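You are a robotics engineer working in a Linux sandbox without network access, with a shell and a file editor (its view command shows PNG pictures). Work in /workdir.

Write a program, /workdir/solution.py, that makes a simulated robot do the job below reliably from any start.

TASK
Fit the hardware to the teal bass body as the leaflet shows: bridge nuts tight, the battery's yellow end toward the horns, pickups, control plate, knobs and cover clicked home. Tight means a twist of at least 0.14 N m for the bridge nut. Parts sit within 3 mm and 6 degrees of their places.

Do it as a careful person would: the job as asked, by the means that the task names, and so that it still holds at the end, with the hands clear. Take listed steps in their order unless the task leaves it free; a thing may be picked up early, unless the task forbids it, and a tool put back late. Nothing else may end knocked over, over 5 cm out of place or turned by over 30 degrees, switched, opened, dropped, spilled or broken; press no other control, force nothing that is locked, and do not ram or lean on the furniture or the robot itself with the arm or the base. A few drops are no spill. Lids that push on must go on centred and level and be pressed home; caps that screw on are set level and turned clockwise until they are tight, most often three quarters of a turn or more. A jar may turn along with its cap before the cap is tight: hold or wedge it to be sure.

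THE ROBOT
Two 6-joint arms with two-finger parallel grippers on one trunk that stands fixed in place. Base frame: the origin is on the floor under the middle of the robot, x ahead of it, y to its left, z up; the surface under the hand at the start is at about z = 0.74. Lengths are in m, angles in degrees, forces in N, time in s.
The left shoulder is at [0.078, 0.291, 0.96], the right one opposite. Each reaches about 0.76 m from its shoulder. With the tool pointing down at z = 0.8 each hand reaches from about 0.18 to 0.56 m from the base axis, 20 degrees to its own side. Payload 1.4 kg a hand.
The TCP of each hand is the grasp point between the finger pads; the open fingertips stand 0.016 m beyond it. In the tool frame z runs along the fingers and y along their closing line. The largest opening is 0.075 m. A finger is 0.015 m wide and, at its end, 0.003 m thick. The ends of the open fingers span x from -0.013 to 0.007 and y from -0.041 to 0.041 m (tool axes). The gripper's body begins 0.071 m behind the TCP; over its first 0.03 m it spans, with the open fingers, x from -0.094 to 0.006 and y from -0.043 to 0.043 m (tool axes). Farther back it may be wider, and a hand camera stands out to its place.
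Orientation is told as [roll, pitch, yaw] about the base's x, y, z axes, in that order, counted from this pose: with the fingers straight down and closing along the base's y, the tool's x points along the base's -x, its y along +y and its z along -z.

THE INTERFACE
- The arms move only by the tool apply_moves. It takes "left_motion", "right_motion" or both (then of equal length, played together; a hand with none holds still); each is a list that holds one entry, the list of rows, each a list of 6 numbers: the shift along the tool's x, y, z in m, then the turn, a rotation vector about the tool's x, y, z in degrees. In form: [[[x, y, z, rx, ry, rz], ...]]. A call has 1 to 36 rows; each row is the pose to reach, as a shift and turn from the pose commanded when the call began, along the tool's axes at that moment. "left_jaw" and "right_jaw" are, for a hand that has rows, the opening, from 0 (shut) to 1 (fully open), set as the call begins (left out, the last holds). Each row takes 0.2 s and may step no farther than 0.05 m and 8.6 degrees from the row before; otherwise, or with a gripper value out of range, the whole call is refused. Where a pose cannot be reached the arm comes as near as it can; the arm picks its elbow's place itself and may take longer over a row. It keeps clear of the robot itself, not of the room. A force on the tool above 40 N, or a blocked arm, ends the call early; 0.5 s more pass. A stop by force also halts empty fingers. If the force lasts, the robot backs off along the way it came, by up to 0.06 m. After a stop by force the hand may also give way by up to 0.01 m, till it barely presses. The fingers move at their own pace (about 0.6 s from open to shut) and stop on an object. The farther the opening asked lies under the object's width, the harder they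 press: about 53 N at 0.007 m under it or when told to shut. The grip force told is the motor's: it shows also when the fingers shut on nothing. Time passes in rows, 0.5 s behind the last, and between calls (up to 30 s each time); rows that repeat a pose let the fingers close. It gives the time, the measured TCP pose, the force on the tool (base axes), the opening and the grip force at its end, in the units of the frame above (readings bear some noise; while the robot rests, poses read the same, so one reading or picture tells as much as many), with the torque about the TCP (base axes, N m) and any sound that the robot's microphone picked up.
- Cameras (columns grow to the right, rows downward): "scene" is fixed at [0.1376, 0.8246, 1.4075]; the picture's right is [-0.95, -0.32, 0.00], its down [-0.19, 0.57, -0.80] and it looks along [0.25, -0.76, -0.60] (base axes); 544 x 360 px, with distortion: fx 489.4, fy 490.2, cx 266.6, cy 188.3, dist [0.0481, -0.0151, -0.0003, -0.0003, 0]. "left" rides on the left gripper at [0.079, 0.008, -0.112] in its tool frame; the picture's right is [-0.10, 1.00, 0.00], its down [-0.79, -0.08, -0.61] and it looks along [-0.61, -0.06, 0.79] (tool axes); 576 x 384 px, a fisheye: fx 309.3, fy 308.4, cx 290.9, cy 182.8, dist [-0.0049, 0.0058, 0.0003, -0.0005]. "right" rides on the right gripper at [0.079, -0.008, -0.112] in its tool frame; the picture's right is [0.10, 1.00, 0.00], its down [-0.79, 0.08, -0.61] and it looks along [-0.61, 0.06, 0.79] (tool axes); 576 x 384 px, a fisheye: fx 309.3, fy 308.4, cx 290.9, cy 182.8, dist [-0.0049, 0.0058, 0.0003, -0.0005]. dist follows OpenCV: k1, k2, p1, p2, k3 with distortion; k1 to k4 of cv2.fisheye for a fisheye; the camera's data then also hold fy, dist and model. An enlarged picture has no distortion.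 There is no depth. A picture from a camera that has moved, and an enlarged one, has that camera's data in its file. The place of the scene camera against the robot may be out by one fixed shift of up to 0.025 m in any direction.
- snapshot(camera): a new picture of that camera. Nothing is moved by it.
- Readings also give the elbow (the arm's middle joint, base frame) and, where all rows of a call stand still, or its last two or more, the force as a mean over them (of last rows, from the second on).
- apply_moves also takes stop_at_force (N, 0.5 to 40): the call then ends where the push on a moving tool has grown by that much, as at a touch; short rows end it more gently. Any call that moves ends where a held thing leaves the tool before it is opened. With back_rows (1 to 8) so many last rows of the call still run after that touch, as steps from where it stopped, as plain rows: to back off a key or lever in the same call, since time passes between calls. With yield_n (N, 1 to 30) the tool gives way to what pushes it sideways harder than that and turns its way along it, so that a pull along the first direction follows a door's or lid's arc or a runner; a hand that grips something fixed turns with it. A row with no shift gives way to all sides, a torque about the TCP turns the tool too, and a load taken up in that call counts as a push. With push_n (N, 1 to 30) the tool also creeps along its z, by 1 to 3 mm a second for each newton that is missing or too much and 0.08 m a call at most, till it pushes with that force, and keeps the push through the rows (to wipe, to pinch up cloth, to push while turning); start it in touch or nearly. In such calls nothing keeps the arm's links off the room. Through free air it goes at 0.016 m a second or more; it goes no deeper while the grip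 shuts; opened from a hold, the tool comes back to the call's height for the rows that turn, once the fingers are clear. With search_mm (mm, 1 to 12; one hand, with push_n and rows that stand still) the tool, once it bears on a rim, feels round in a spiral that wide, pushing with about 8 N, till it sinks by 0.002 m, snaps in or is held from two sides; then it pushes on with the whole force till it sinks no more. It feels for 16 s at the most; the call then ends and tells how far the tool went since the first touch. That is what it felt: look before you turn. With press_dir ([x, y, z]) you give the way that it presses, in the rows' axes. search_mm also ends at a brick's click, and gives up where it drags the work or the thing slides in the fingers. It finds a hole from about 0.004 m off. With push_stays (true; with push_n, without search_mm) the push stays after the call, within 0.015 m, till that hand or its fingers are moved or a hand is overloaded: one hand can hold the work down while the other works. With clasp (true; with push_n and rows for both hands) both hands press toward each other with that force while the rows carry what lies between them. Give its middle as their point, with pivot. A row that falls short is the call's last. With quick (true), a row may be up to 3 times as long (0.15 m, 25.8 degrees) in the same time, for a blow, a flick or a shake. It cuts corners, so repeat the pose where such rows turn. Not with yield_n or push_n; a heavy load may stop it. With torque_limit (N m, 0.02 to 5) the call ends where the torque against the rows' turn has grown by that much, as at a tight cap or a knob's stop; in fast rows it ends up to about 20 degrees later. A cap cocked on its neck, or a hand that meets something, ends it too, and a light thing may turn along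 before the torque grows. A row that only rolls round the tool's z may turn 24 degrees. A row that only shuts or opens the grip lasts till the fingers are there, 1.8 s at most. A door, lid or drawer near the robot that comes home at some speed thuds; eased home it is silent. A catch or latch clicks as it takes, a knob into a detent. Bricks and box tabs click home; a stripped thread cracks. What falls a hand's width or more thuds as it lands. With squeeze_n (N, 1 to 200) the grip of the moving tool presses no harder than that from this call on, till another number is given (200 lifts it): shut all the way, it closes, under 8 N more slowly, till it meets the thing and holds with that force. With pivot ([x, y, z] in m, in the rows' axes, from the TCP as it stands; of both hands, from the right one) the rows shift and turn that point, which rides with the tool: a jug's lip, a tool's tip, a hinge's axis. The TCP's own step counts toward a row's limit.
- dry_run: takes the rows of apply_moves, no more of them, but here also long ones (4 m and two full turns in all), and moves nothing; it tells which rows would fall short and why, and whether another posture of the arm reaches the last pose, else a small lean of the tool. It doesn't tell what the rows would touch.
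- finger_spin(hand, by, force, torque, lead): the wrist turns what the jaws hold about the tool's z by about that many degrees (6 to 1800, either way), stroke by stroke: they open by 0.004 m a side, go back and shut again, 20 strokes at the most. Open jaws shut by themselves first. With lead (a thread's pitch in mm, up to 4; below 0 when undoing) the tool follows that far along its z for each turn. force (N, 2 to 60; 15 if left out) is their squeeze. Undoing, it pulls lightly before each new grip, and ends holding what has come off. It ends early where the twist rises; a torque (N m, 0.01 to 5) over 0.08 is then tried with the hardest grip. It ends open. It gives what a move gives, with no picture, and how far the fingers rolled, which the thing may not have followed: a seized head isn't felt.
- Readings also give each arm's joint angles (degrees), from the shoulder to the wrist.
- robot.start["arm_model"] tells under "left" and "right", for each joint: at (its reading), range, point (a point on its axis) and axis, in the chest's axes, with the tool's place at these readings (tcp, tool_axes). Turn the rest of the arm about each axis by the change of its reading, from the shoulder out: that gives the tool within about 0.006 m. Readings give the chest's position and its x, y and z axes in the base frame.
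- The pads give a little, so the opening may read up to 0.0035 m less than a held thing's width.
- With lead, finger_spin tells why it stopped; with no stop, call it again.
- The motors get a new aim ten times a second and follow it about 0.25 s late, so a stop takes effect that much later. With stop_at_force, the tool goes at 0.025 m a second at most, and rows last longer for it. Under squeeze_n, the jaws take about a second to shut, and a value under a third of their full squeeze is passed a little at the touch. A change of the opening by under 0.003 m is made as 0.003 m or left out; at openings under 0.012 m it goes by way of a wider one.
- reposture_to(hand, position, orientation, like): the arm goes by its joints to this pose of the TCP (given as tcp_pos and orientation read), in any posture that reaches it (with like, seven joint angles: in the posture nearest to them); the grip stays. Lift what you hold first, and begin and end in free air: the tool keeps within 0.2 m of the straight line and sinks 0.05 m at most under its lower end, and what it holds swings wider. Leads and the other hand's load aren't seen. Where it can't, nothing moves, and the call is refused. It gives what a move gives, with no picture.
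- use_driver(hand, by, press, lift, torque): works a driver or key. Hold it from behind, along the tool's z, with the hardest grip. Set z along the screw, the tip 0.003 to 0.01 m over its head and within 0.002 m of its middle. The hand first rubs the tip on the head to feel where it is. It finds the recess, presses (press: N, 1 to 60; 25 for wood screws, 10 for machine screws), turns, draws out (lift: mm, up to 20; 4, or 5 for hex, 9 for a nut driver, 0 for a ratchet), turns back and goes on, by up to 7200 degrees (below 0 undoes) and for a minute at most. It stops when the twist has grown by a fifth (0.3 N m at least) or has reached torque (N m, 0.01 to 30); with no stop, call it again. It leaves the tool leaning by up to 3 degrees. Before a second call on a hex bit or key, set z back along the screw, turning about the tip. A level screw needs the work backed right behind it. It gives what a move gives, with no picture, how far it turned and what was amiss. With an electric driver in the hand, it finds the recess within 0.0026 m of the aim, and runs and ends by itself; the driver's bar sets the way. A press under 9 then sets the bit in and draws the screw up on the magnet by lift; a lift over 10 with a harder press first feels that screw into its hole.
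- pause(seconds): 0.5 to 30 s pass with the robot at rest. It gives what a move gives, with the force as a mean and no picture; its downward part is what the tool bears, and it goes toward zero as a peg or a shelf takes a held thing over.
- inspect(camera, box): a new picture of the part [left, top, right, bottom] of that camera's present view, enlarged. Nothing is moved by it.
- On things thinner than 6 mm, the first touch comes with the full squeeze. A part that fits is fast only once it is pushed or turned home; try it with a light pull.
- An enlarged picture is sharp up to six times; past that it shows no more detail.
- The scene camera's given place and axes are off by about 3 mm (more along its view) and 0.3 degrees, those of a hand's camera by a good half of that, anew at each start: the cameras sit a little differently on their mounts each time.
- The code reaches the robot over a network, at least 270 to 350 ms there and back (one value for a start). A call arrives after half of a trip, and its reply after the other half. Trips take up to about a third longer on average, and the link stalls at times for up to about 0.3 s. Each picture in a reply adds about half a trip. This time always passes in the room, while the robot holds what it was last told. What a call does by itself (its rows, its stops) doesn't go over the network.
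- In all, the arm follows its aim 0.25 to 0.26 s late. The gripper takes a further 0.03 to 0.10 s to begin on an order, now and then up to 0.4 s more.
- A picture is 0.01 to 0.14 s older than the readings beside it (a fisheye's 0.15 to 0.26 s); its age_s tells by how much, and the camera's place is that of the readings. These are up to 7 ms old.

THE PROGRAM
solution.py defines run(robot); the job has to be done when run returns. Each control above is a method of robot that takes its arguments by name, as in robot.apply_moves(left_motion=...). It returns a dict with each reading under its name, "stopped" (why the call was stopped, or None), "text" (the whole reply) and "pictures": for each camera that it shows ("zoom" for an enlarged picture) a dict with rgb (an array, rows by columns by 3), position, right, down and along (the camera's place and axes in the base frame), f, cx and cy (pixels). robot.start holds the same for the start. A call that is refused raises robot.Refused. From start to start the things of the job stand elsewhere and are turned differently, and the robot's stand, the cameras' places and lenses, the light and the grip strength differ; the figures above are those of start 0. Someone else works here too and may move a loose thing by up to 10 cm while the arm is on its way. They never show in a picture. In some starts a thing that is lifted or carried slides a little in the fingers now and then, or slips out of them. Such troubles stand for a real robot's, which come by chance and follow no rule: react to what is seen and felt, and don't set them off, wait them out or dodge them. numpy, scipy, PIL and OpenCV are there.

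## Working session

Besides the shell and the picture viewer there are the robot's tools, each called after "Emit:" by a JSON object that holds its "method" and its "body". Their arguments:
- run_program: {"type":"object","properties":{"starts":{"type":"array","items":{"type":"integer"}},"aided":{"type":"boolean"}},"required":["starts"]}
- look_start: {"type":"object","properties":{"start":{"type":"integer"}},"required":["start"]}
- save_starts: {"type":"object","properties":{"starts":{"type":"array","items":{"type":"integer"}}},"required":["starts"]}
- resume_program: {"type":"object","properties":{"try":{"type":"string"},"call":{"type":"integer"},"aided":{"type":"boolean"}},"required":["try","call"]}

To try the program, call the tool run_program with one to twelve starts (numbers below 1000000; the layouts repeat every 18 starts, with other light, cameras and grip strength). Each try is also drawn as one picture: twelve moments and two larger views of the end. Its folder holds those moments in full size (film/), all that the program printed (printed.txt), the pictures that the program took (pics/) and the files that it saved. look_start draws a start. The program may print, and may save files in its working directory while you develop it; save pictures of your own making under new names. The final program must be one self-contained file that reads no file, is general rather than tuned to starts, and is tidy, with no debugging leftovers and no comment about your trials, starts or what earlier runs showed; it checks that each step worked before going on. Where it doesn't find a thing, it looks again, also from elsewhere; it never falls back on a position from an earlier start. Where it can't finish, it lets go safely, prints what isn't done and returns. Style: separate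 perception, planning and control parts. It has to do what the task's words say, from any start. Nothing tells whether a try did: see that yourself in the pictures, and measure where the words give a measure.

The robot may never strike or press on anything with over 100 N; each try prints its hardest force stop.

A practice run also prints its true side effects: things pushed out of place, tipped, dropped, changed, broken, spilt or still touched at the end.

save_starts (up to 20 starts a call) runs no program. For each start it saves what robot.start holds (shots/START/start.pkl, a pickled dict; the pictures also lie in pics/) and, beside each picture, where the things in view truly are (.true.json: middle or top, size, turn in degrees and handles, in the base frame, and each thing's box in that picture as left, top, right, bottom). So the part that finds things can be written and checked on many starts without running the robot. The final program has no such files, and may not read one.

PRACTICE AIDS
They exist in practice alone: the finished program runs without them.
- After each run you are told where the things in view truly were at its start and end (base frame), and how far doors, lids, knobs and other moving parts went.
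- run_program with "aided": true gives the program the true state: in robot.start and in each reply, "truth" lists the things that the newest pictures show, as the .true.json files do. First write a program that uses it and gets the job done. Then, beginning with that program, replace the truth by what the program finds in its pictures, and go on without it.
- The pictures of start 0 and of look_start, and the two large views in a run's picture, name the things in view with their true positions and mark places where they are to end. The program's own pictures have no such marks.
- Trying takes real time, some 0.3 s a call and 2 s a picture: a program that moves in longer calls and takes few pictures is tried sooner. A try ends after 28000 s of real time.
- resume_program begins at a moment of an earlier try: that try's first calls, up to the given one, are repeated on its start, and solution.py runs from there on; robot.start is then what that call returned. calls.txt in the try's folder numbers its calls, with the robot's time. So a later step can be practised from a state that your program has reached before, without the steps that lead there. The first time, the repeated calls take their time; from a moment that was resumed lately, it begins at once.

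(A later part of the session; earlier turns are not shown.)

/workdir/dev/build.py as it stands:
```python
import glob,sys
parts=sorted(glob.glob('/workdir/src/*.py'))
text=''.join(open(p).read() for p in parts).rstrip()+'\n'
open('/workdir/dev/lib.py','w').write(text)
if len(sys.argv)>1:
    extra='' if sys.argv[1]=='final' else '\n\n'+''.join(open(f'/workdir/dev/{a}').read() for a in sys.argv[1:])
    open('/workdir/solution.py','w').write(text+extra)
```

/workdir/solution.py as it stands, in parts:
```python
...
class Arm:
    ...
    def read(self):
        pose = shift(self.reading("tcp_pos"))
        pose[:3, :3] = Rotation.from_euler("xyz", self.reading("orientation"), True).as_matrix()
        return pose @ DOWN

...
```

```bash
cd /workdir && cat src/80_handling.py src/90_job.py
```

```text
# ======================================================================================
# Control: taking parts, setting them down and putting them in
# ======================================================================================

STROKE_STEP, HOP, CLICK_FORCES = 5, 0.005, (10, 18, 26, 33)


def nearest_twin(kind, seat, pose):
    """The seat, turned as the part may be so that it is nearest to this pose."""
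    if kind.round:
        return shift(seat[:3, 3]) @ swing(pose[:3, 2], seat[:3, 2]) @ spin(pose)
    return min(seat @ kind.twins, key=lambda twin: gap(twin, pose)[1])


class Hold:
    """A part between an arm's fingers; the grip is its pose in the tool's frame."""

    def __init__(self, arm, part, grip, carry):
        self.arm, self.part, self.kind, self.rough = arm, part, part.kind, carry.rough
        self.width = arm.opening if carry.rough else carry.width
        self.way_back = replace(carry, place=arm.tool, grasp=inverse(grip), rest=part.pose)
        self.set_grip(grip)

    def set_grip(self, grip):
        shape = self.kind.shape
        self.grip, self.arm.load = grip, apply(grip, np.vstack([shape.hull, shape.skin[::4]]))

    @property
    def pose(self):
        return self.arm.tool @ self.grip

    @property
    def firm(self):
        least = max(0.005, self.width / 3) if self.rough else self.width - 0.0045
        return least < self.arm.opening < self.width + 0.003

    def tool_for(self, pose):
        return pose @ inverse(self.grip)

    def check(self):
        if not self.firm:
            raise Trouble(f"the {self.kind.name} is not in the fingers as it should be")

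    def refit(self, view, play, blockers=()):
        """See how the part sits, known to so many mm; it may have slid down or swung."""
        self.check()
        tool, pose = self.arm.tool, self.pose
        down = np.r_[upward(tool), 0, 0, 0] * 2.5 * MM
        prior = np.linalg.inv(np.linalg.inv(doubt((play, 0.4, play), (0.5, 3, 0.5), tool))
                              + np.outer(down, down))
        pivot = apply(tool, 0.008 * Z)
        fit = fit_shape(self.kind.shape, pose, [view], prior, (2, 1.5, 1, 0.7, 0.5), pivot, blockers)
        for slid, swung in product((0, 0.005, 0.01), (0, -12, 12)):
            if fit.support < 0.5:
                guess = (shift(pivot - slid * upward(tool)) @ turn(tool[:3, 1], swung)
                         @ shift(-pivot) @ pose)
                other = fit_shape(self.kind.shape, guess, [view], prior / 3,
                                  (4, 3, 2, 1.5, 1, 0.7, 0.5), pivot, blockers)
                fit = other if other.support > fit.support + 0.08 else fit
        if fit.support < 0.25:
            raise Trouble(f"the {self.kind.name} does not show in the fingers")
        self.set_grip(inverse(tool) @ fit.pose)
        return fit

    def look(self, play):
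        """Make sure of the part in the fingers; how a pinched one sits is left open."""
        self.check()
        if not self.rough:
            self.refit(self.arm.enlarge(apply(self.pose, self.kind.shape.hull), 0.012), play)

    def lower(self, pose, beyond):
        """Go down gently to this pose of the part, and so much farther as far as it can."""
        self.arm.glide(self.tool_for(shift(0, 0, -beyond) @ pose), stride=0.003, bearing=True)
        self.check()

    def release(self, spare, carried=True):
        """Stop pressing and open the fingers by that much."""
        self.arm.load = None
        self.arm.relax()
        self.arm.set_jaw(self.width + spare, 3)
        if carried:
            self.part.pose = self.pose


class Fitter:
    """Brings one part after another to its seat."""

    def __init__(self, bench):
        self.bench, self.hold, self.stance = bench, None, None

    def plan(self, part, seat):
        """The next carry; the clutter counts for less if there is no safe way otherwise."""
        bench, best, least = self.bench, None, np.inf
        arms = {hand: arm.kinematics for hand, arm in bench.arms.items()}
        for doubted, risk in ((0, 0), (0.005, 1), (0.015, 4), (1, 6)):
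            terrain = bench.room_for(part, doubted)
            for rough in (False, True):
                if least > 5 + risk:
                    carry = (plan_pinch(terrain, arms, part) if rough
                             else plan_carry(terrain, arms, part, seat))
                    if carry and carry.risk + risk + 2 * rough < least:
                        best, least = carry, carry.risk + risk + 2 * rough
        return best

    def sight(self, arm, part):
        """The pose of a loose part as the hand over it sees it."""
        kind, view = part.kind, arm.enlarge(part.hull, 0.014)
        flat = gap(flattened(kind, part.pose), np.eye(4))[1] < 3
        prior = doubt((4, 4, 1.2), (0.7, 0.7, 5) if flat else (3, 3, 5))
        blockers = [(self.bench.terrain([part], 1), np.eye(4), 0.0)]
        fit = max((fit_shape(kind.shape, part.pose, [view], prior, spans + (2, 1.5, 1, 0.7),
                             part.centre, blockers) for spans in ((3,), (7, 5, 3))),
                  key=lambda fit: fit.support)
        if fit.support < 0.4:
            part.studied = False
            raise Trouble(f"the {kind.name} does not lie as it did")
        return fit.pose

    def take(self, part, carry):
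        """Close the fingers on a part, lift it and see how it sits in them."""
        bench, self.stance = self.bench, carry.pick
        arm, terrain = bench.use(carry.hand), bench.terrain(doubted=0.015)
        arm.go(terrain, approach(terrain, arm.kinematics, carry.pick, carry.opening),
               carry.opening, 0.008)
        seen = self.sight(arm, part)
        if part.kind.round:
            seen = nearest_twin(part.kind, seen, part.pose)
        tool, part.pose = seen @ inverse(part.pose) @ carry.pick, seen
        arm.glide(hovering(tool, 0.022))
        arm.settle_at(hovering(tool, 0.022), 0.0012, 2)
        arm.glide(tool, stride=0.006, bearing=True)
        if gap(arm.tool, tool)[0] > 0.0015:
            arm.glide(tool, stride=0.006, bearing=True)
        grip = inverse(arm.tool) @ tool @ inverse(carry.grasp)
        arm.set_jaw(0, 3, 200 * part.kind.size + 4 if carry.rough else 200)
        grip = shift(0, -apply(grip, carry.grasp[:3, 3])[1], 0) @ grip
        self.hold, part.studied = Hold(arm, part, grip, carry), False
        self.hold.check()
        bench.loose.remove(part)
        arm.rise(HOVER + 0.005)
        self.hold.look(1.2)

    def let_go(self, spare, parts):
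        hold, self.hold = self.hold, None
        hold.release(spare)
        parts.append(hold.part)
        hold.arm.rise(HOVER)

    def set_down(self, carry):
        """Put the held part where the carry ends, so that it comes to lie as planned."""
        bench, hold, arm, self.stance = self.bench, self.hold, self.hold.arm, carry.place
        pose = carry.place @ inverse(carry.grasp)
        tool = hold.tool_for(nearest_twin(hold.kind, pose, carry.place @ hold.grip))
        arm.go(bench.terrain(doubted=0.015), arm.kinematics.solve(hovering(tool)), None, 0.008)
        with suppress(Trouble):
            hold.look(0.4)
        hold.check()
        pose = nearest_twin(hold.kind, pose, hold.pose)
        arm.settle_at(hold.tool_for(shift(0, 0, 0.008) @ pose), 0.002, 2)
        for beyond in (0.005, 0.009):
            hold.lower(pose, beyond)
            if (pose - hold.pose)[2, 3] < beyond - 0.003:
                break
        self.let_go(WIDE, bench.loose)
        part, ground = hold.part, apply(carry.rest, hold.kind.shape.hull)[:, 2].min()
        part.pose = lay_down(part.kind, flattened(part.kind, part.pose) @ spin(part.pose),
                             np.r_[part.centre[:2], ground])
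        part.studied = not carry.rough

    def see_seat(self, view, kind, number, hidden):
        """Where a seat truly is, by the body and by the part on which it lies."""
        bench = self.bench
        blockers = [(part.kind.shape, part.pose, MM) for part in bench.fitted] + hidden
        pivot = (bench.body @ kind.seat(number))[:3, 3]
        fit = fit_shape(BODY, bench.body, [view], doubt(1.5, 0.3), (4, 3, 2, 1.5, 1, 0.7, 0.5),
                        pivot, blockers)
        body = fit.pose
        if kind.host:
            blockers = [entry for entry in blockers if entry[0] is not kind.host.shape]
            fit = fit_shape(kind.host.shape, body @ kind.host.seat(0), [view],
                            doubt((0.8, 0.8, 0.4), (0.2, 0.2, 0.7)), (2.5, 2, 1.5, 1, 0.7, 0.5),
                            pivot, blockers + [(BODY_BLOCK, body, -0.5 * MM)])
        if fit.support < 0.3:
            raise Trouble(f"the seat of the {kind.name} does not show")
        if gap(level(body, BODY_TOP), bench.body)[0] > 0.002:
            bench.settle(body, bench.mat)
        return (fit.pose @ inverse(kind.host.seat(0)) if kind.host else body) @ kind.seat(number)

    def aim(self, number):
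        """The seat, as one picture shows it together with the held part."""
        hold, kind = self.hold, self.hold.kind
        seat = self.bench.body @ kind.seat(number)
        view = hold.arm.enlarge(np.vstack([apply(pose, kind.shape.hull)
                                           for pose in (seat, hold.pose)]), 0.028)
        hold.refit(view, 0.3, [(BODY_BLOCK, self.bench.body, 0.0)]
                   + [(part.kind.shape, part.pose, 0.5 * MM) for part in self.bench.fitted])
        seat = self.see_seat(view, kind, number, [(kind.shape, hold.pose, MM)])
        return nearest_twin(kind, seat, hold.pose), view

    def enter(self, carry, number):
        """Hop the held part onto its seat until it sinks in; returns the seat as last seen."""
        bench, hold, arm, kind = self.bench, self.hold, self.hold.arm, self.hold.kind
        entry, caught = kind.entry * MM, (2 if kind is NUT else 3.5) * MM
        seat = nearest_twin(kind, bench.body @ kind.seat(number), carry.place @ hold.grip)
        arm.go(bench.terrain(doubted=0.015),
               arm.kinematics.solve(hold.tool_for(shift(0, 0, entry + 0.012) @ seat)), None, 0.006)
        seat, _ = self.aim(number)
        arm.settle_at(hold.tool_for(shift(0, 0, entry + HOP + MM) @ seat), 0.0004, 3)
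        seat, _ = self.aim(number)
        drift = np.zeros(3)
        for attempt in range(24):
            aside = 0.45 * MM * np.sqrt(max(attempt - 2, 0)) * turn(Z, 137 * attempt)[:3, 0]
            if kind is NUT and attempt % 6 == 1:
                aside = 0.0055 * arm.tool[:3, 1]  # on the stud's tip, to tell its height
            arm.settle_at(hold.tool_for(shift(aside + (entry + HOP) * Z) @ seat), 0.0004, 3)
            hold.lower(shift(aside - drift + entry * Z) @ seat, 0.003)
            arm.bear_down(arm.tool, apply(hold.pose, kind.middle), 4.5)
            landed = (hold.pose - seat)[:3, 3] - aside
            seat, view = self.aim(number)
            sunk = entry - (hold.pose - seat)[2, 3]
            if sunk > caught:
                return seat
            drift += 0.4 * landed * [1, 1, 0]
            ray = unit(view.eye - hold.pose[:3, 3])
            hold.set_grip(inverse(arm.tool) @ shift(ray * np.clip(sunk / ray[2], -0.003, 0.003))
                          @ hold.pose)
            arm.rise(HOP + MM)
        raise Trouble(f"the {kind.name} does not enter its seat")

    def press(self, arm, tool, point, forces):
        """Press with growing force until a click is heard; tells whether it was."""
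        link, snaps = self.bench.link, self.bench.link.snaps
        with suppress(Trouble):
            for force in forces:
                if arm.bear_down(tool, point, force)["stopped"] or link.snaps > snaps:
                    break
        arm.relax()
        return link.snaps > snaps

    def insert(self, carry, number):
        """Put the held part into its seat, as deep as the fingers can take it, and let go."""
        bench, hold, arm, kind = self.bench, self.hold, self.hold.arm, self.hold.kind
        snaps, self.stance = bench.link.snaps, carry.place
        seat = self.enter(carry, number)
        pose = shift(0, 0, (seat - hold.pose)[2, 3] + 0.006 * (kind is NUT)) @ hold.pose
        tool, point = hold.tool_for(pose), apply(pose, kind.middle)
        if kind is NUT or hand_fits(bench.room_for(hold.part, 1), tool[None],
                                    hold.width + RELEASE)[0]:
            hold.lower(pose, 0.004)
            self.press(arm, tool, point, CLICK_FORCES if kind.clicks else (4,))
        else:
            hold.lower(shift(0, 0, kind.let_go * MM) @ pose, 0.0)
        self.let_go(RELEASE + MM, bench.fitted)
        hold.part.pose, hold.part.number = bench.body @ kind.seat(number), number
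        hold.part.fast = kind is not NUT and (bench.link.snaps > snaps or not kind.clicks)

    def measure(self, arm, part, number):
        """How far above its seat a fitted part stands."""
        kind, bench = part.kind, self.bench
        arm.back_off(bench.terrain(doubted=1), 0.003)
        arm.set_jaw(OPEN)
        view = arm.enlarge(part.hull, 0.028)
        seat = self.see_seat(view, kind, number, [])
        body = seat @ inverse(kind.seat(number))
        blockers = [(BODY_BLOCK, body, 0.0)] + [
            (other.kind.shape, body @ inverse(bench.body) @ other.pose, 0.0)
            for other in bench.fitted if other is not part]
        fit = max((fit_shape(kind.shape, shift(0, 0, height) @ seat, [view],
                             doubt((0.4, 0.4, 3), (1.5, 1.5, 0.7)), (2.5, 2, 1.5, 1, 0.7, 0.5),
                             blockers=blockers)
                   for height in np.arange(0, kind.entry, 3.5) * MM), key=lambda fit: fit.support)
        if fit.support < 0.35:
            bench.loosen(part)
            raise Trouble(f"the {kind.name} is not in its seat")
        return (fit.pose - seat)[2, 3]

    def push_home(self, part):
        """Press on a part that lies in its seat with the tips of the closed fingers."""
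        bench, kind = self.bench, part.kind
        terrain = bench.terrain(doubted=1)
        points = apply(part.pose, [(x, 0, 0) for x in ((-0.02, 0.02) if kind is PLATE else (0,))])
        points[:, 2] = terrain.height(points)
        leans = leaning_tools(np.arange(-30, 46, 7.5))
        edge = np.where(leans[:, 2, 0] > 0.01, -0.007, np.where(leans[:, 2, 0] < -0.01, 0.007, 0))
        tools = (shift(points)[:, None] @ leans @ shift(-edge, 0, -TIP)).reshape(-1, 4, 4)
        points, costs = np.repeat(points, len(leans), 0), {}
        for hand, arm in bench.arms.items():
            costs[hand] = stance_costs(terrain, arm.kinematics, shift(0, 0, 0.004) @ tools, 0.0)
            fits = np.isfinite(costs[hand])
            costs[hand][fits] += 5 * ~can_press(arm.kinematics, tools[fits], points[fits])
        hand = min(HANDS, key=lambda hand: costs[hand].min())
        best = costs[hand].argmin()
        if not np.isfinite(costs[hand][best]):
            raise Trouble(f"no way to press the {kind.name}")
        arm, tool, point = bench.use(hand), tools[best], points[best]
        bench.shunned.append(tool)
        arm.go(terrain, arm.kinematics.solve(hovering(tool, 0.025)), 0.0, 0.006)
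        arm.settle_at(hovering(tool, 0.008), 0.001, 3)
        arm.glide(hovering(tool, -0.003), stride=0.003, bearing=True)
        part.fast |= self.press(arm, tool, point, CLICK_FORCES if kind.clicks else (8,))
        arm.rise(HOVER)
        return arm

    def turning_ways(self, part, arm, terrain):
        """The tool's poses along the best clockwise stroke on a nut, and how far it turns."""
        best, step = (0, None), STROKE_STEP
        for tilt in np.arange(-30, 46, 7.5):
            tools = (shift(part.pose[:3, 3] + 0.011 * Z) @ turn(Z, -np.arange(0, 720, step))
                     @ turn(Y, tilt) @ DOWN @ shift(0, 0, 0.003 - TIP))
            q = arm.kinematics.solve(tools)
            fits = np.isfinite(stance_costs(terrain, arm.kinematics, tools, 0.0237 + 0.008))
            fits[1:] &= np.abs(np.diff(q, axis=0)).max(1) < 3 * step
            for first in np.flatnonzero(fits[:len(fits) // 2]):
                count = np.cumprod(fits[first:first + 44]).sum()
                if step * (count - 1) - abs(tilt) > best[0]:
                    best = (step * (count - 1) - abs(tilt), tools[first:first + count])
        return best

    def tighten(self, part, number, height, torque=0.3):
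        """Screw a nut down its stud, stroke by stroke, until it takes that twist."""
        bench, width = self.bench, 0.0237
        terrain = bench.terrain([part], 1)
        ways = {hand: self.turning_ways(part, arm, terrain) for hand, arm in bench.arms.items()}
        hand = max(HANDS, key=lambda hand: ways[hand][0])
        if ways[hand][0] < 15:
            raise Trouble("no room to turn the bridge nut")
        arm, way = bench.use(hand), ways[hand][1]
        arm.go(bench.terrain(doubted=1), arm.kinematics.solve(hovering(way[len(way) // 2])), OPEN,
               0.006)
        view = arm.enlarge(part.hull, 0.028)
        way = shift((self.see_seat(view, NUT, number, []) - part.pose)[:3, 3]) @ way
        arm.set_jaw(width + 0.008)
        arm.settle_at(shift(0, 0, height + 0.018) @ way[len(way) // 2], 0.001, 2)
        back = way[len(way) // 2::-1]
        turned = 0.0
        while turned < 10 * 360:
            lift = shift(0, 0, max(height - turned / 360 * MM, 0))
            arm.follow(arm.kinematics.solve(lift @ back), sweep=8)
            arm.settle_at(lift @ way[0], 0.001, 2)
            arm.set_jaw(0, 3)
            if not 0.019 < arm.opening < 0.026:
                raise Trouble("the bridge nut is not between the fingers")
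            before = arm.reading("ft_torque")[2]
            reply = arm.follow(arm.kinematics.solve(lift @ way), sweep=6, bearing=True,
                               torque_limit=torque)
            tight = reply["stopped"] and self.wring(arm, part, before, torque) > 0.7 * torque
            reached = np.argmin([gap(arm.tool, tool)[1] for tool in way])
            arm.relax()
            arm.set_jaw(width + 0.008)
            if tight:
                part.fast = True
                arm.rise(HOVER)
                return arm
            turned, back = turned + max(reached * STROKE_STEP, 30), way[reached::-1]
        raise Trouble("the bridge nut does not get tight")

    def wring(self, arm, part, before, torque):
        """Turn a gripped nut on by a few degrees, up to that twist; returns the twist felt."""
        start, felt = arm.tool, []
        for degrees in np.arange(2, 15, 1.5):
            tool = shift(part.centre) @ turn(Z, -degrees) @ shift(-part.centre) @ start
            arm.glide(tool, bearing=True, settle=3)
            felt.append(arm.reading("ft_torque")[2] - before)
            if min(felt[-2:]) > torque:
                break
        return np.sort(felt)[-2:].mean()

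    def bring(self, kind, number):
        """Put a loose part into that seat, by as many carries as it takes; returns the last arm."""
        bench = self.bench
        part = bench.seek(kind)
        for _ in range(6):
            if not part.studied:
                bench.study(part)
            carry = self.plan(part, bench.body @ kind.seat(number))
            if not carry:
                raise Trouble(f"no way to take the {kind.name} to its seat")
            self.take(part, carry)
            if carry.rest is None:
                self.insert(carry, number)
                return bench.arms[carry.hand]
            self.set_down(carry)
        raise Trouble(f"the {kind.name} does not come to lie as it is needed")

    def fit(self, kind, number):
        """Fill a seat, or go on with the part that is in it, and see that the part is home."""
        bench = self.bench
        arm = (bench.look_at((bench.body @ kind.seat(number, 0.02))[:3, 3], kind.size)
               if bench.seated(kind, number) else self.bring(kind, number))
        part = bench.seated(kind, number)
        for _ in range(3):
            height = self.measure(arm, part, number)
            if height < 0.0018 and part.fast:
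                return
            arm = self.tighten(part, number, height) if kind is NUT else self.push_home(part)
        if self.measure(arm, part, number) > 0.0018 or not part.fast:
            raise Trouble(f"the {kind.name} does not go home")

    def recover(self):
        """After a mishap: put back what is still held, and get both hands open and clear."""
        bench, hold = self.bench, self.hold
        if self.stance is not None:
            bench.shunned.append(self.stance)
        if hold and hold.firm:
            if hold.part in bench.loose:
                bench.loose.remove(hold.part)
            with suppress(Trouble):
                hold.arm.relax()
                hold.arm.back_off(bench.terrain(doubted=1))
                self.set_down(hold.way_back)
                hold.part.studied = False
        if self.hold:
            self.give_up()
        for arm in bench.arms.values():
            with suppress(Trouble):
                arm.relax()
                arm.back_off(bench.terrain(doubted=0.015))
        self.stance = None

    def give_up(self):
        """Open the fingers where they are, after lowering what they may still hold."""
        bench, hold, arm = self.bench, self.hold, self.hold.arm
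        self.hold, taken, held = None, hold.part not in bench.loose, arm.opening > 0.004
        if taken and held:
            hull = apply(hold.pose, hold.kind.shape.hull)
            drop = (hull[:, 2] - bench.terrain(doubted=1).height(hull)).min()
            with suppress(Trouble):
                arm.glide(shift(0, 0, -max(drop, 0)) @ arm.tool, stride=0.006, bearing=True)
        hold.release(max(arm.opening - hold.width, 0) + WIDE, taken)
        if taken:
            (bench.loosen if held else bench.lose)(hold.part)




# ======================================================================================
# The job
# ======================================================================================

class Job:
    """The steps of the leaflet, each tried again after a mishap."""

    ATTEMPTS = 10

    def __init__(self, robot):
        self.bench = Bench(robot)
        self.fitter = Fitter(self.bench)
        self.todo = [kind for kind in LEAFLET_ORDER for _ in kind.seats]

    def persist(self, step, *arguments):
        """Do a step; after a mishap clear the hands, look at the body and try again."""
        for attempt in range(1, self.ATTEMPTS + 1):
            try:
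                return step(*arguments)
            except Trouble as trouble:
                if self.bench.body is not None:
                    self.fitter.recover()
                if attempt == self.ATTEMPTS:
                    raise
                print(f"Trying again: {trouble}.")
                if self.bench.body is not None:
                    with suppress(Trouble):
                        self.bench.find_body_again()

    def next_seat(self, kind):
        """The free seat nearest to the robot, as the fingers slant away from it."""
        free = [number for number in range(len(kind.seats)) if not self.bench.seated(kind, number)]
        return min(free, key=lambda number: (self.bench.body @ kind.seat(number))[0, 3])

    def prepare(self):
        self.persist(self.bench.set_up)
        self.persist(self.bench.find_parts, self.bench.floor())

    def assemble(self):
        while self.todo:
            self.persist(self.fitter.fit, self.todo[0], self.next_seat(self.todo[0]))
            self.todo.pop(0)
            self.bench.shunned.clear()

    def withdraw(self):
        """Take both hands away from the work."""
        if self.bench.body is not None:
            for arm in self.bench.arms.values():
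                with suppress(Trouble):
                    arm.go(self.bench.terrain(), PARKED)


def run(robot):
    job = Job(robot)
    try:
        job.prepare()
        job.assemble()
    except Trouble as trouble:
        print(f"Stopped: {trouble}.")
    job.withdraw()
    print("Not done: " + ", ".join(kind.name for kind in job.todo) + "." if job.todo
          else "All hardware is fitted.")
```

```bash
cd /workdir && cat dev/d_base.py dev/d_log.py dev/d_run.py dev/sh.sh dev/st.py dev/ed.py
```

```text
import pickle,time,sys,os,glob,json
np.set_printoptions(suppress=True,precision=2,linewidth=190)
KINDS={k.name:k for k in LEAFLET_ORDER}
TRUE_NAMES={'bass bridge':BRIDGE,'string saddle':SADDLE,'bass battery':BATTERY,'wide pickup':WIDE_PICKUP,'slim pickup':SLIM_PICKUP,'bridge nut':NUT,'control plate':PLATE,'dome knob':KNOB,'battery cover':COVER}
def mm6(p): return twist(p)*[1e3,1e3,1e3,1,1,1]
class Dev:
    """robot wrapper that counts calls"""
    def __init__(s,robot,start=None,n=0): s._r=robot;s.start=start or robot.start;s.Refused=robot.Refused;s.n=n;s.truth=None
    def __getattr__(s,name):
        def f(**k):
            s.n+=1;r=getattr(s._r,name)(**k)
            if r.get('truth'): s.truth=r['truth']
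            return r
        return f
def skey(r): return '%.1f_%s'%(r['time'],'_'.join('%d'%round(1e4*x) for x in list(r['left_tcp_pos'])+list(r['right_tcp_pos'])))
class P(pickle.Pickler):
    def persistent_id(s,o):
        if isinstance(o,Kind): return ('kind',o.name)
        if isinstance(o,Dev): return ('robot',)
        if isinstance(o,Terrain): return ('none',)
        if isinstance(o,Shape):
            for n,x in dict(globals(),**{'F%d'%i:f for i,f in FINGERS.items()}).items():
                if x is o: return ('shape',n)
        if isinstance(o,type) and o.__name__ in globals() and globals()[o.__name__] is o: return ('shape',o.__name__)
class U(pickle.Unpickler):
    def persistent_load(s,p):
        if p[0]=='kind': return KINDS[p[1]]
        if p[0]=='robot': return s.robot
        if p[0]=='shape': return dict(globals(),**{'F%d'%i:f for i,f in FINGERS.items()})[p[1]]
def checkpoint(b,label,extra=None):
    r=b.link.robot;b.link.call('pause',seconds=.5)
    with open('/workdir/dev/states/%s.pkl'%skey(b.link.readings),'wb') as f:
        pickle.dump((r.start,r.n),f);P(f).dump((b,extra))
    print('CHECKPOINT',label,'call',r.n,'t',b.link.readings['time'])
def restore(robot):
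    key=np.array(skey(robot.start).split('_'),float)
    if key[0]<1: return None,None
    fs=sorted(glob.glob('/workdir/dev/states/*.pkl'),key=os.path.getmtime)[::-1]
    d=[np.abs(np.array(os.path.basename(f)[:-4].split('_'),float)-key).sum() for f in fs];p=fs[int(np.argmin(d))];print('restore',skey(robot.start),p,min(d))
    with open(p,'rb') as f:
        start,n=pickle.load(f);u=U(f);u.robot=Dev(robot,start,n);b,extra=u.load()
    b.link.readings=robot.start;b.settle(b.body,b.mat);return b,extra
def layout_truth(start):
    best=None
    for s in range(18):
        d={}
        for c in ['scene','left','right']:
            for t in json.load(open(f'/workdir/shots/{s}/pics/000_{c}.true.json'))['things']: d[(t['name'],tuple(t['centre']))]=t
        tr=start['truth'];tr=tr['things'] if isinstance(tr,dict) else tr
        n=sum((t['name'],tuple(t['centre'])) in d for t in tr)
        if best is None or n>best[0]: best=(n,list(d.values()))
    return best[1]
def truth_parts(b,things):
    t=[t for t in things if t['name']=='bass body'][0]
    fix=b.body@shift(-.0016,-.0029,-.0095)@inverse(shift(*t['centre'][:2],.7825)@turn(Z,t['yaw']));out=[]
    for t in things:
        if t['name'] in TRUE_NAMES:
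            k=TRUE_NAMES[t['name']];out.append(Part(k,fix@shift(t['centre'])@turn(Z,t['yaw'])@turn(X,t['tilt'])@shift(-k.middle)))
    return out
def pic(name,v,items,blockers=()):
    im=(255*(v.rgb/255)**.8).astype(np.uint8).copy();cols=[(255,0,255),(0,255,0),(255,60,0),(0,160,255)]
    for k,(shape,pose) in enumerate(items):
        Q=apply(pose,shape.edges(apply(inverse(pose),v.eye)).points);Q=Q[v.shows(Q,0,blockers)]
        for p in v.project(Q): cv2.circle(im,(int(p[0]*16),int(p[1]*16)),14,cols[k%4],-1,cv2.LINE_AA,4)
    pic.n=getattr(pic,'n',0)+1
    pickle.dump(({k:x for k,x in vars(v).items() if k not in('cache','blockers')},[p for _,p in v.blockers],[p for _,p in items]),open('v_%03d_%s.pkl'%(pic.n,name),'wb'))
    cv2.putText(im,name,(3,20),0,.7,(255,255,0),2);cv2.imwrite('o_%03d_%s.png'%(pic.n,name),im[...,::-1])
def brief(r):
    t=r['text'];keep=[l for l in t.split('\n') if not any(l.startswith(x) for x in('left','right','chest','time','truth'))]
    return ' / '.join(keep)[:300]
T0=time.time();ME={}
def tt(): return '[%d|%d]'%(ME['b'].link.robot.n,time.time()-T0)
def wrap(cls,name,after=None,before=None):
    f=getattr(cls,name) if not isinstance(cls,dict) else cls[name]
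    def g(*a,**k):
        x=before(*a,**k) if before else None
        r=f(*a,**k)
        if after: after(r,x,*a,**k)
        return r
    cls.__setitem__(name,g) if isinstance(cls,dict) else setattr(cls,name,g)
LAST={}
wrap(Arm,'enlarge',lambda r,x,*a,**k:LAST.update(view=r))
wrap(globals(),'fit_shape',lambda r,x,shape,*a,**k:LAST.update({shape:r}))
def p3(v,n=1): return '('+' '.join('%.*f'%(n,x) for x in v)+')'
def desc(p): return '%s %s T%d s%.2f'%(p.kind.name,p3(p.centre*1e3,0),angle(p.pose[:3,2],Z),p.support)
def pit(t): return int(round(np.degrees(np.arcsin(t[2,0]))))
wrap(Link,'call',lambda r,x,s,c,**k:(r.get('stopped') or 'heard' in r['text'] or 'short' in r['text']) and print('   !',tt(),(r.get('stopped') or '')[:70],[l[:170] for l in r['text'].split('\n') if l.startswith('heard') or 'short' in l]))
def a_exam(r,x,b,blob,*a):
    new=[p for p in b.loose if p not in x];pic('ex',LAST['view'],[(p.kind.shape,p.pose) for p in new])
    print('  exam',blob.sort,p3(blob.point*1e3,0),int(blob.length*1e3),[desc(p) for p in new])
    ME['exams']=ME.get('exams',0)+1
wrap(Bench,'examine',a_exam,lambda b,*a:list(b.loose))
def a_rec(r,x,*a): LAST['found']=r
wrap(globals(),'recognise',a_rec)
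def a_study(r,x,b,part):
    f=LAST['found'];print('  study',tt(),desc(part),'n',len(f.views),'sup %.2f col %.2f sure %.1f'%(f.support,f.colour,min(f.sureness,9)))
    pic('study',f.views[-1],[(part.kind.shape,f.poses[-1])])
wrap(Bench,'study',a_study)
wrap(Fitter,'plan',lambda c,x,*a:c and print('  plan',tt(),c.hand,'ROUGH'*c.rough,'c%.1f r%.1f w%.0f o%.0f %d>%d'%(c.cost,c.risk,c.width*1e3,c.opening*1e3,pit(c.pick),pit(c.place)),'' if c.rest is None else 'rest '+p3(c.rest[:3,3]*1e3,0)))
def a_sight(r,x,f,arm,part):
    print('  sight',p3((apply(r,part.kind.middle)-part.centre)*1e3),'%.1f deg'%part.kind.turn_between(r,part.pose),'sup %.2f'%LAST[part.kind.shape].support);pic('sight',LAST['view'],[(part.kind.shape,r)])
wrap(Fitter,'sight',a_sight)
def a_refit(r,x,h,view,play,*a):
    LAST['refit']='held %s %.2f'%(p3(mm6(h.grip@inverse(x))),r.support)
    if play>.35: print('  '+LAST['refit'],'w%.1f'%(h.arm.opening*1e3));pic('held',view,[(h.kind.shape,r.pose)])
wrap(Hold,'refit',a_refit,lambda h,*a:h.grip)
def a_aim(r,x,f,n):
    seat,v=r;h=f.hold;k=h.kind;d=mm6(h.pose@inverse(seat));d[:3]=(h.pose-seat)[:3,3]*1e3-[0,0,k.entry]
    print('   aim off',p3(d),LAST['refit'],'seat',p3((seat-f.bench.body@k.seat(n))[:3,3]*1e3),'%.2f'%LAST[BODY].support,'%.2f'%LAST[k.host.shape].support if k.host else '')
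    pic('aim',v,[(BODY,LAST[BODY].pose),(k.shape,h.pose)]+([(k.host.shape,LAST[k.host.shape].pose)] if k.host else []))
wrap(Fitter,'aim',a_aim)
wrap(Arm,'bear_down',lambda r,x,arm,tool,point,force:force!=4.5 and print('   bear',force,p3((arm.tool-tool)[:3,3]*1e3),'%.1f deg'%gap(arm.tool,tool)[1],'F',p3(arm.reading('force'),0)))
def a_meas(r,x,f,arm,part,n):
    tr=[t for t in f.bench.link.robot.truth or [] if TRUE_NAMES.get(t['name']) is part.kind and np.linalg.norm(np.array(t['centre'])-part.centre)<.015]
    print('  measure',tt(),'%.1f'%(r*1e3),[(t['centre'],t['tilt']) for t in tr]);pic('meas',LAST['view'],[(part.kind.shape,shift(0,0,r)@LAST['seat'])],[(BODY_BLOCK,f.bench.body,0)])
wrap(Fitter,'measure',a_meas);wrap(Fitter,'see_seat',lambda r,*a:LAST.update(seat=r))
wrap(Fitter,'wring',lambda r,x,f,arm,part,before,t:print('   wring',tt(),'%.2f before %.2f turned %.0f'%(r,before,gap(x,arm.tool)[1])),lambda f,arm,*a:arm.tool)
import traceback,resource
VERBOSE=False
real_run=run
def a_fit(r,x,f,k,n):
    checkpoint(f.bench,k.name)
wrap(Fitter,'fit',a_fit,lambda f,k,n:print('==',k.name,n))
def b_rec(f):
    print('  TROUBLE',tt(),sys.exc_info()[1]);'view' in LAST and pic('trouble',LAST['view'],[])
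wrap(Fitter,'recover',None,b_rec)
wrap(globals(),'calibrate',lambda r,*a:LAST.update(misses=r[1]))
def a_find(r,x,b,pts,*a):
    print('find',len(pts),'missing',{k.name:int(b.missing(k)) for k in LEAFLET_ORDER if b.missing(k)},'exams',ME.get('exams'),tt(),[desc(p) for p in b.loose if p not in x or VERBOSE])
    if not a: checkpoint(b,'inventory')
wrap(Bench,'find_parts',a_find,lambda b,*a:list(b.loose))
wrap(Bench,'set_up',lambda r,x,b:(print('misses',p3(LAST['misses'])),checkpoint(b,'set_up')))
def run(robot):
    b,x=restore(robot);job=Job(Dev(robot)) if b is None else Job.__new__(Job)
    if b is not None:
        job.bench=b;job.fitter=Fitter(b);job.todo=[k for k in LEAFLET_ORDER for _ in k.seats][len(b.fitted):]
        for k,v in vars(Bench(b.link.robot)).items(): vars(b).setdefault(k,v)
        job.prepare=lambda:b.loose or b.fitted or b.find_parts(b.floor())
    ME['b']=job.bench;globals()['Job']=lambda robot:job
    out=sys.stdout;sys.stdout=open('log.txt','w',buffering=1)
    try: real_run(robot)
    except Exception: traceback.print_exc(file=sys.stdout);traceback.print_exc(limit=-2,file=out)
    sys.stdout=out
    lines=open('log.txt').read().split('\n')
    print('\n'.join(l[:150] for l in lines if l.startswith(('  TROUBLE','Stopped','Not done','All hard'))))
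    print('hops',sum(l.startswith('   aim') for l in lines)-2*len(job.bench.fitted),tt(),'cpu %.0f mem %d'%(time.process_time(),resource.getrusage(0).ru_maxrss/1e3))
sed 's/stopped in row/st/; s/: the torque grew by the amount asked; the commanded pose is now the measured one//; s/; the commanded pose is now the measured one//' $1/log.txt | grep -v "^   ! .*st [0-9]* (.* hand) \[\]" | cut -c1-200
import sys;sys.path.insert(0,'/workdir/dev')
from util import *
import __main__,lib;__main__.__dict__.update(vars(lib))
exec(open('/workdir/dev/d_base.py').read())
def state(t):
    f=sorted(glob.glob('/workdir/dev/states/%s_*'%t),key=os.path.getmtime)[-1]
    with open(f,'rb') as fh:
        start,n=pickle.load(fh);u=U(fh);u.robot=None;b,_=u.load()
    b.settle(b.body,b.mat);return b
def pit(t): return int(round(np.degrees(np.arcsin(t[2,0]))))
def hmap(T,centre=None,half=.12,scale=4,pts=None,top=.81):
    h=T.heights;im=cv2.applyColorMap((np.clip((h-.735)/(top-.735),0,1)*255).astype(np.uint8),cv2.COLORMAP_TURBO)[...,::-1]
    if centre is None: centre,half,scale=np.array([.45,0,0]),np.array([.35,.62,0]),2
    (x0,y0),(x1,y1)=(T.GRID.index(centre+s*np.array(half)) for s in(-1,1))
    im=cv2.resize(np.ascontiguousarray(im[x0:x1,y0:y1]),None,fx=scale,fy=scale,interpolation=cv2.INTER_NEAREST)
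    for p in ([] if pts is None else pts):
        c=((p[:2]-T.GRID.LOW)/T.GRID.cell-[x0,y0])*scale;cv2.circle(im,(int(c[1]),int(c[0])),1,(255,255,255),-1)
    return im[::-1,::-1]
def show(c): return '%s c%.1f w%.0f o%.0f %d>%d %s'%(c.hand,c.cost,c.width*1e3,c.opening*1e3,pit(c.pick),pit(c.place),'' if c.rest is None else (c.rest[:3,3]*1e3).round())
def sub(path, old, new, count=1):
    path='/workdir/'+path
    t=open(path).read()
    assert t.count(old)==count, (path, old, t.count(old))
    open(path,'w').write(t.replace(old,new))
def between(path, first, last, new):
    """replace from the start of `first` up to (not including) `last`"""
    path='/workdir/'+path
    t=open(path).read()
    assert t.count(first)==1, (path, first, t.count(first))
    a=t.index(first);b=len(t) if last is None else t.index(last,a)
    open(path,'w').write(t[:a]+new+t[b:])
```

```bash
cd /workdir && python3 dev/build.py d_base.py d_log.py d_run.py && python3 -c "import ast;ast.parse(open('solution.py').read());print('ok')"
```

```text
ok
```

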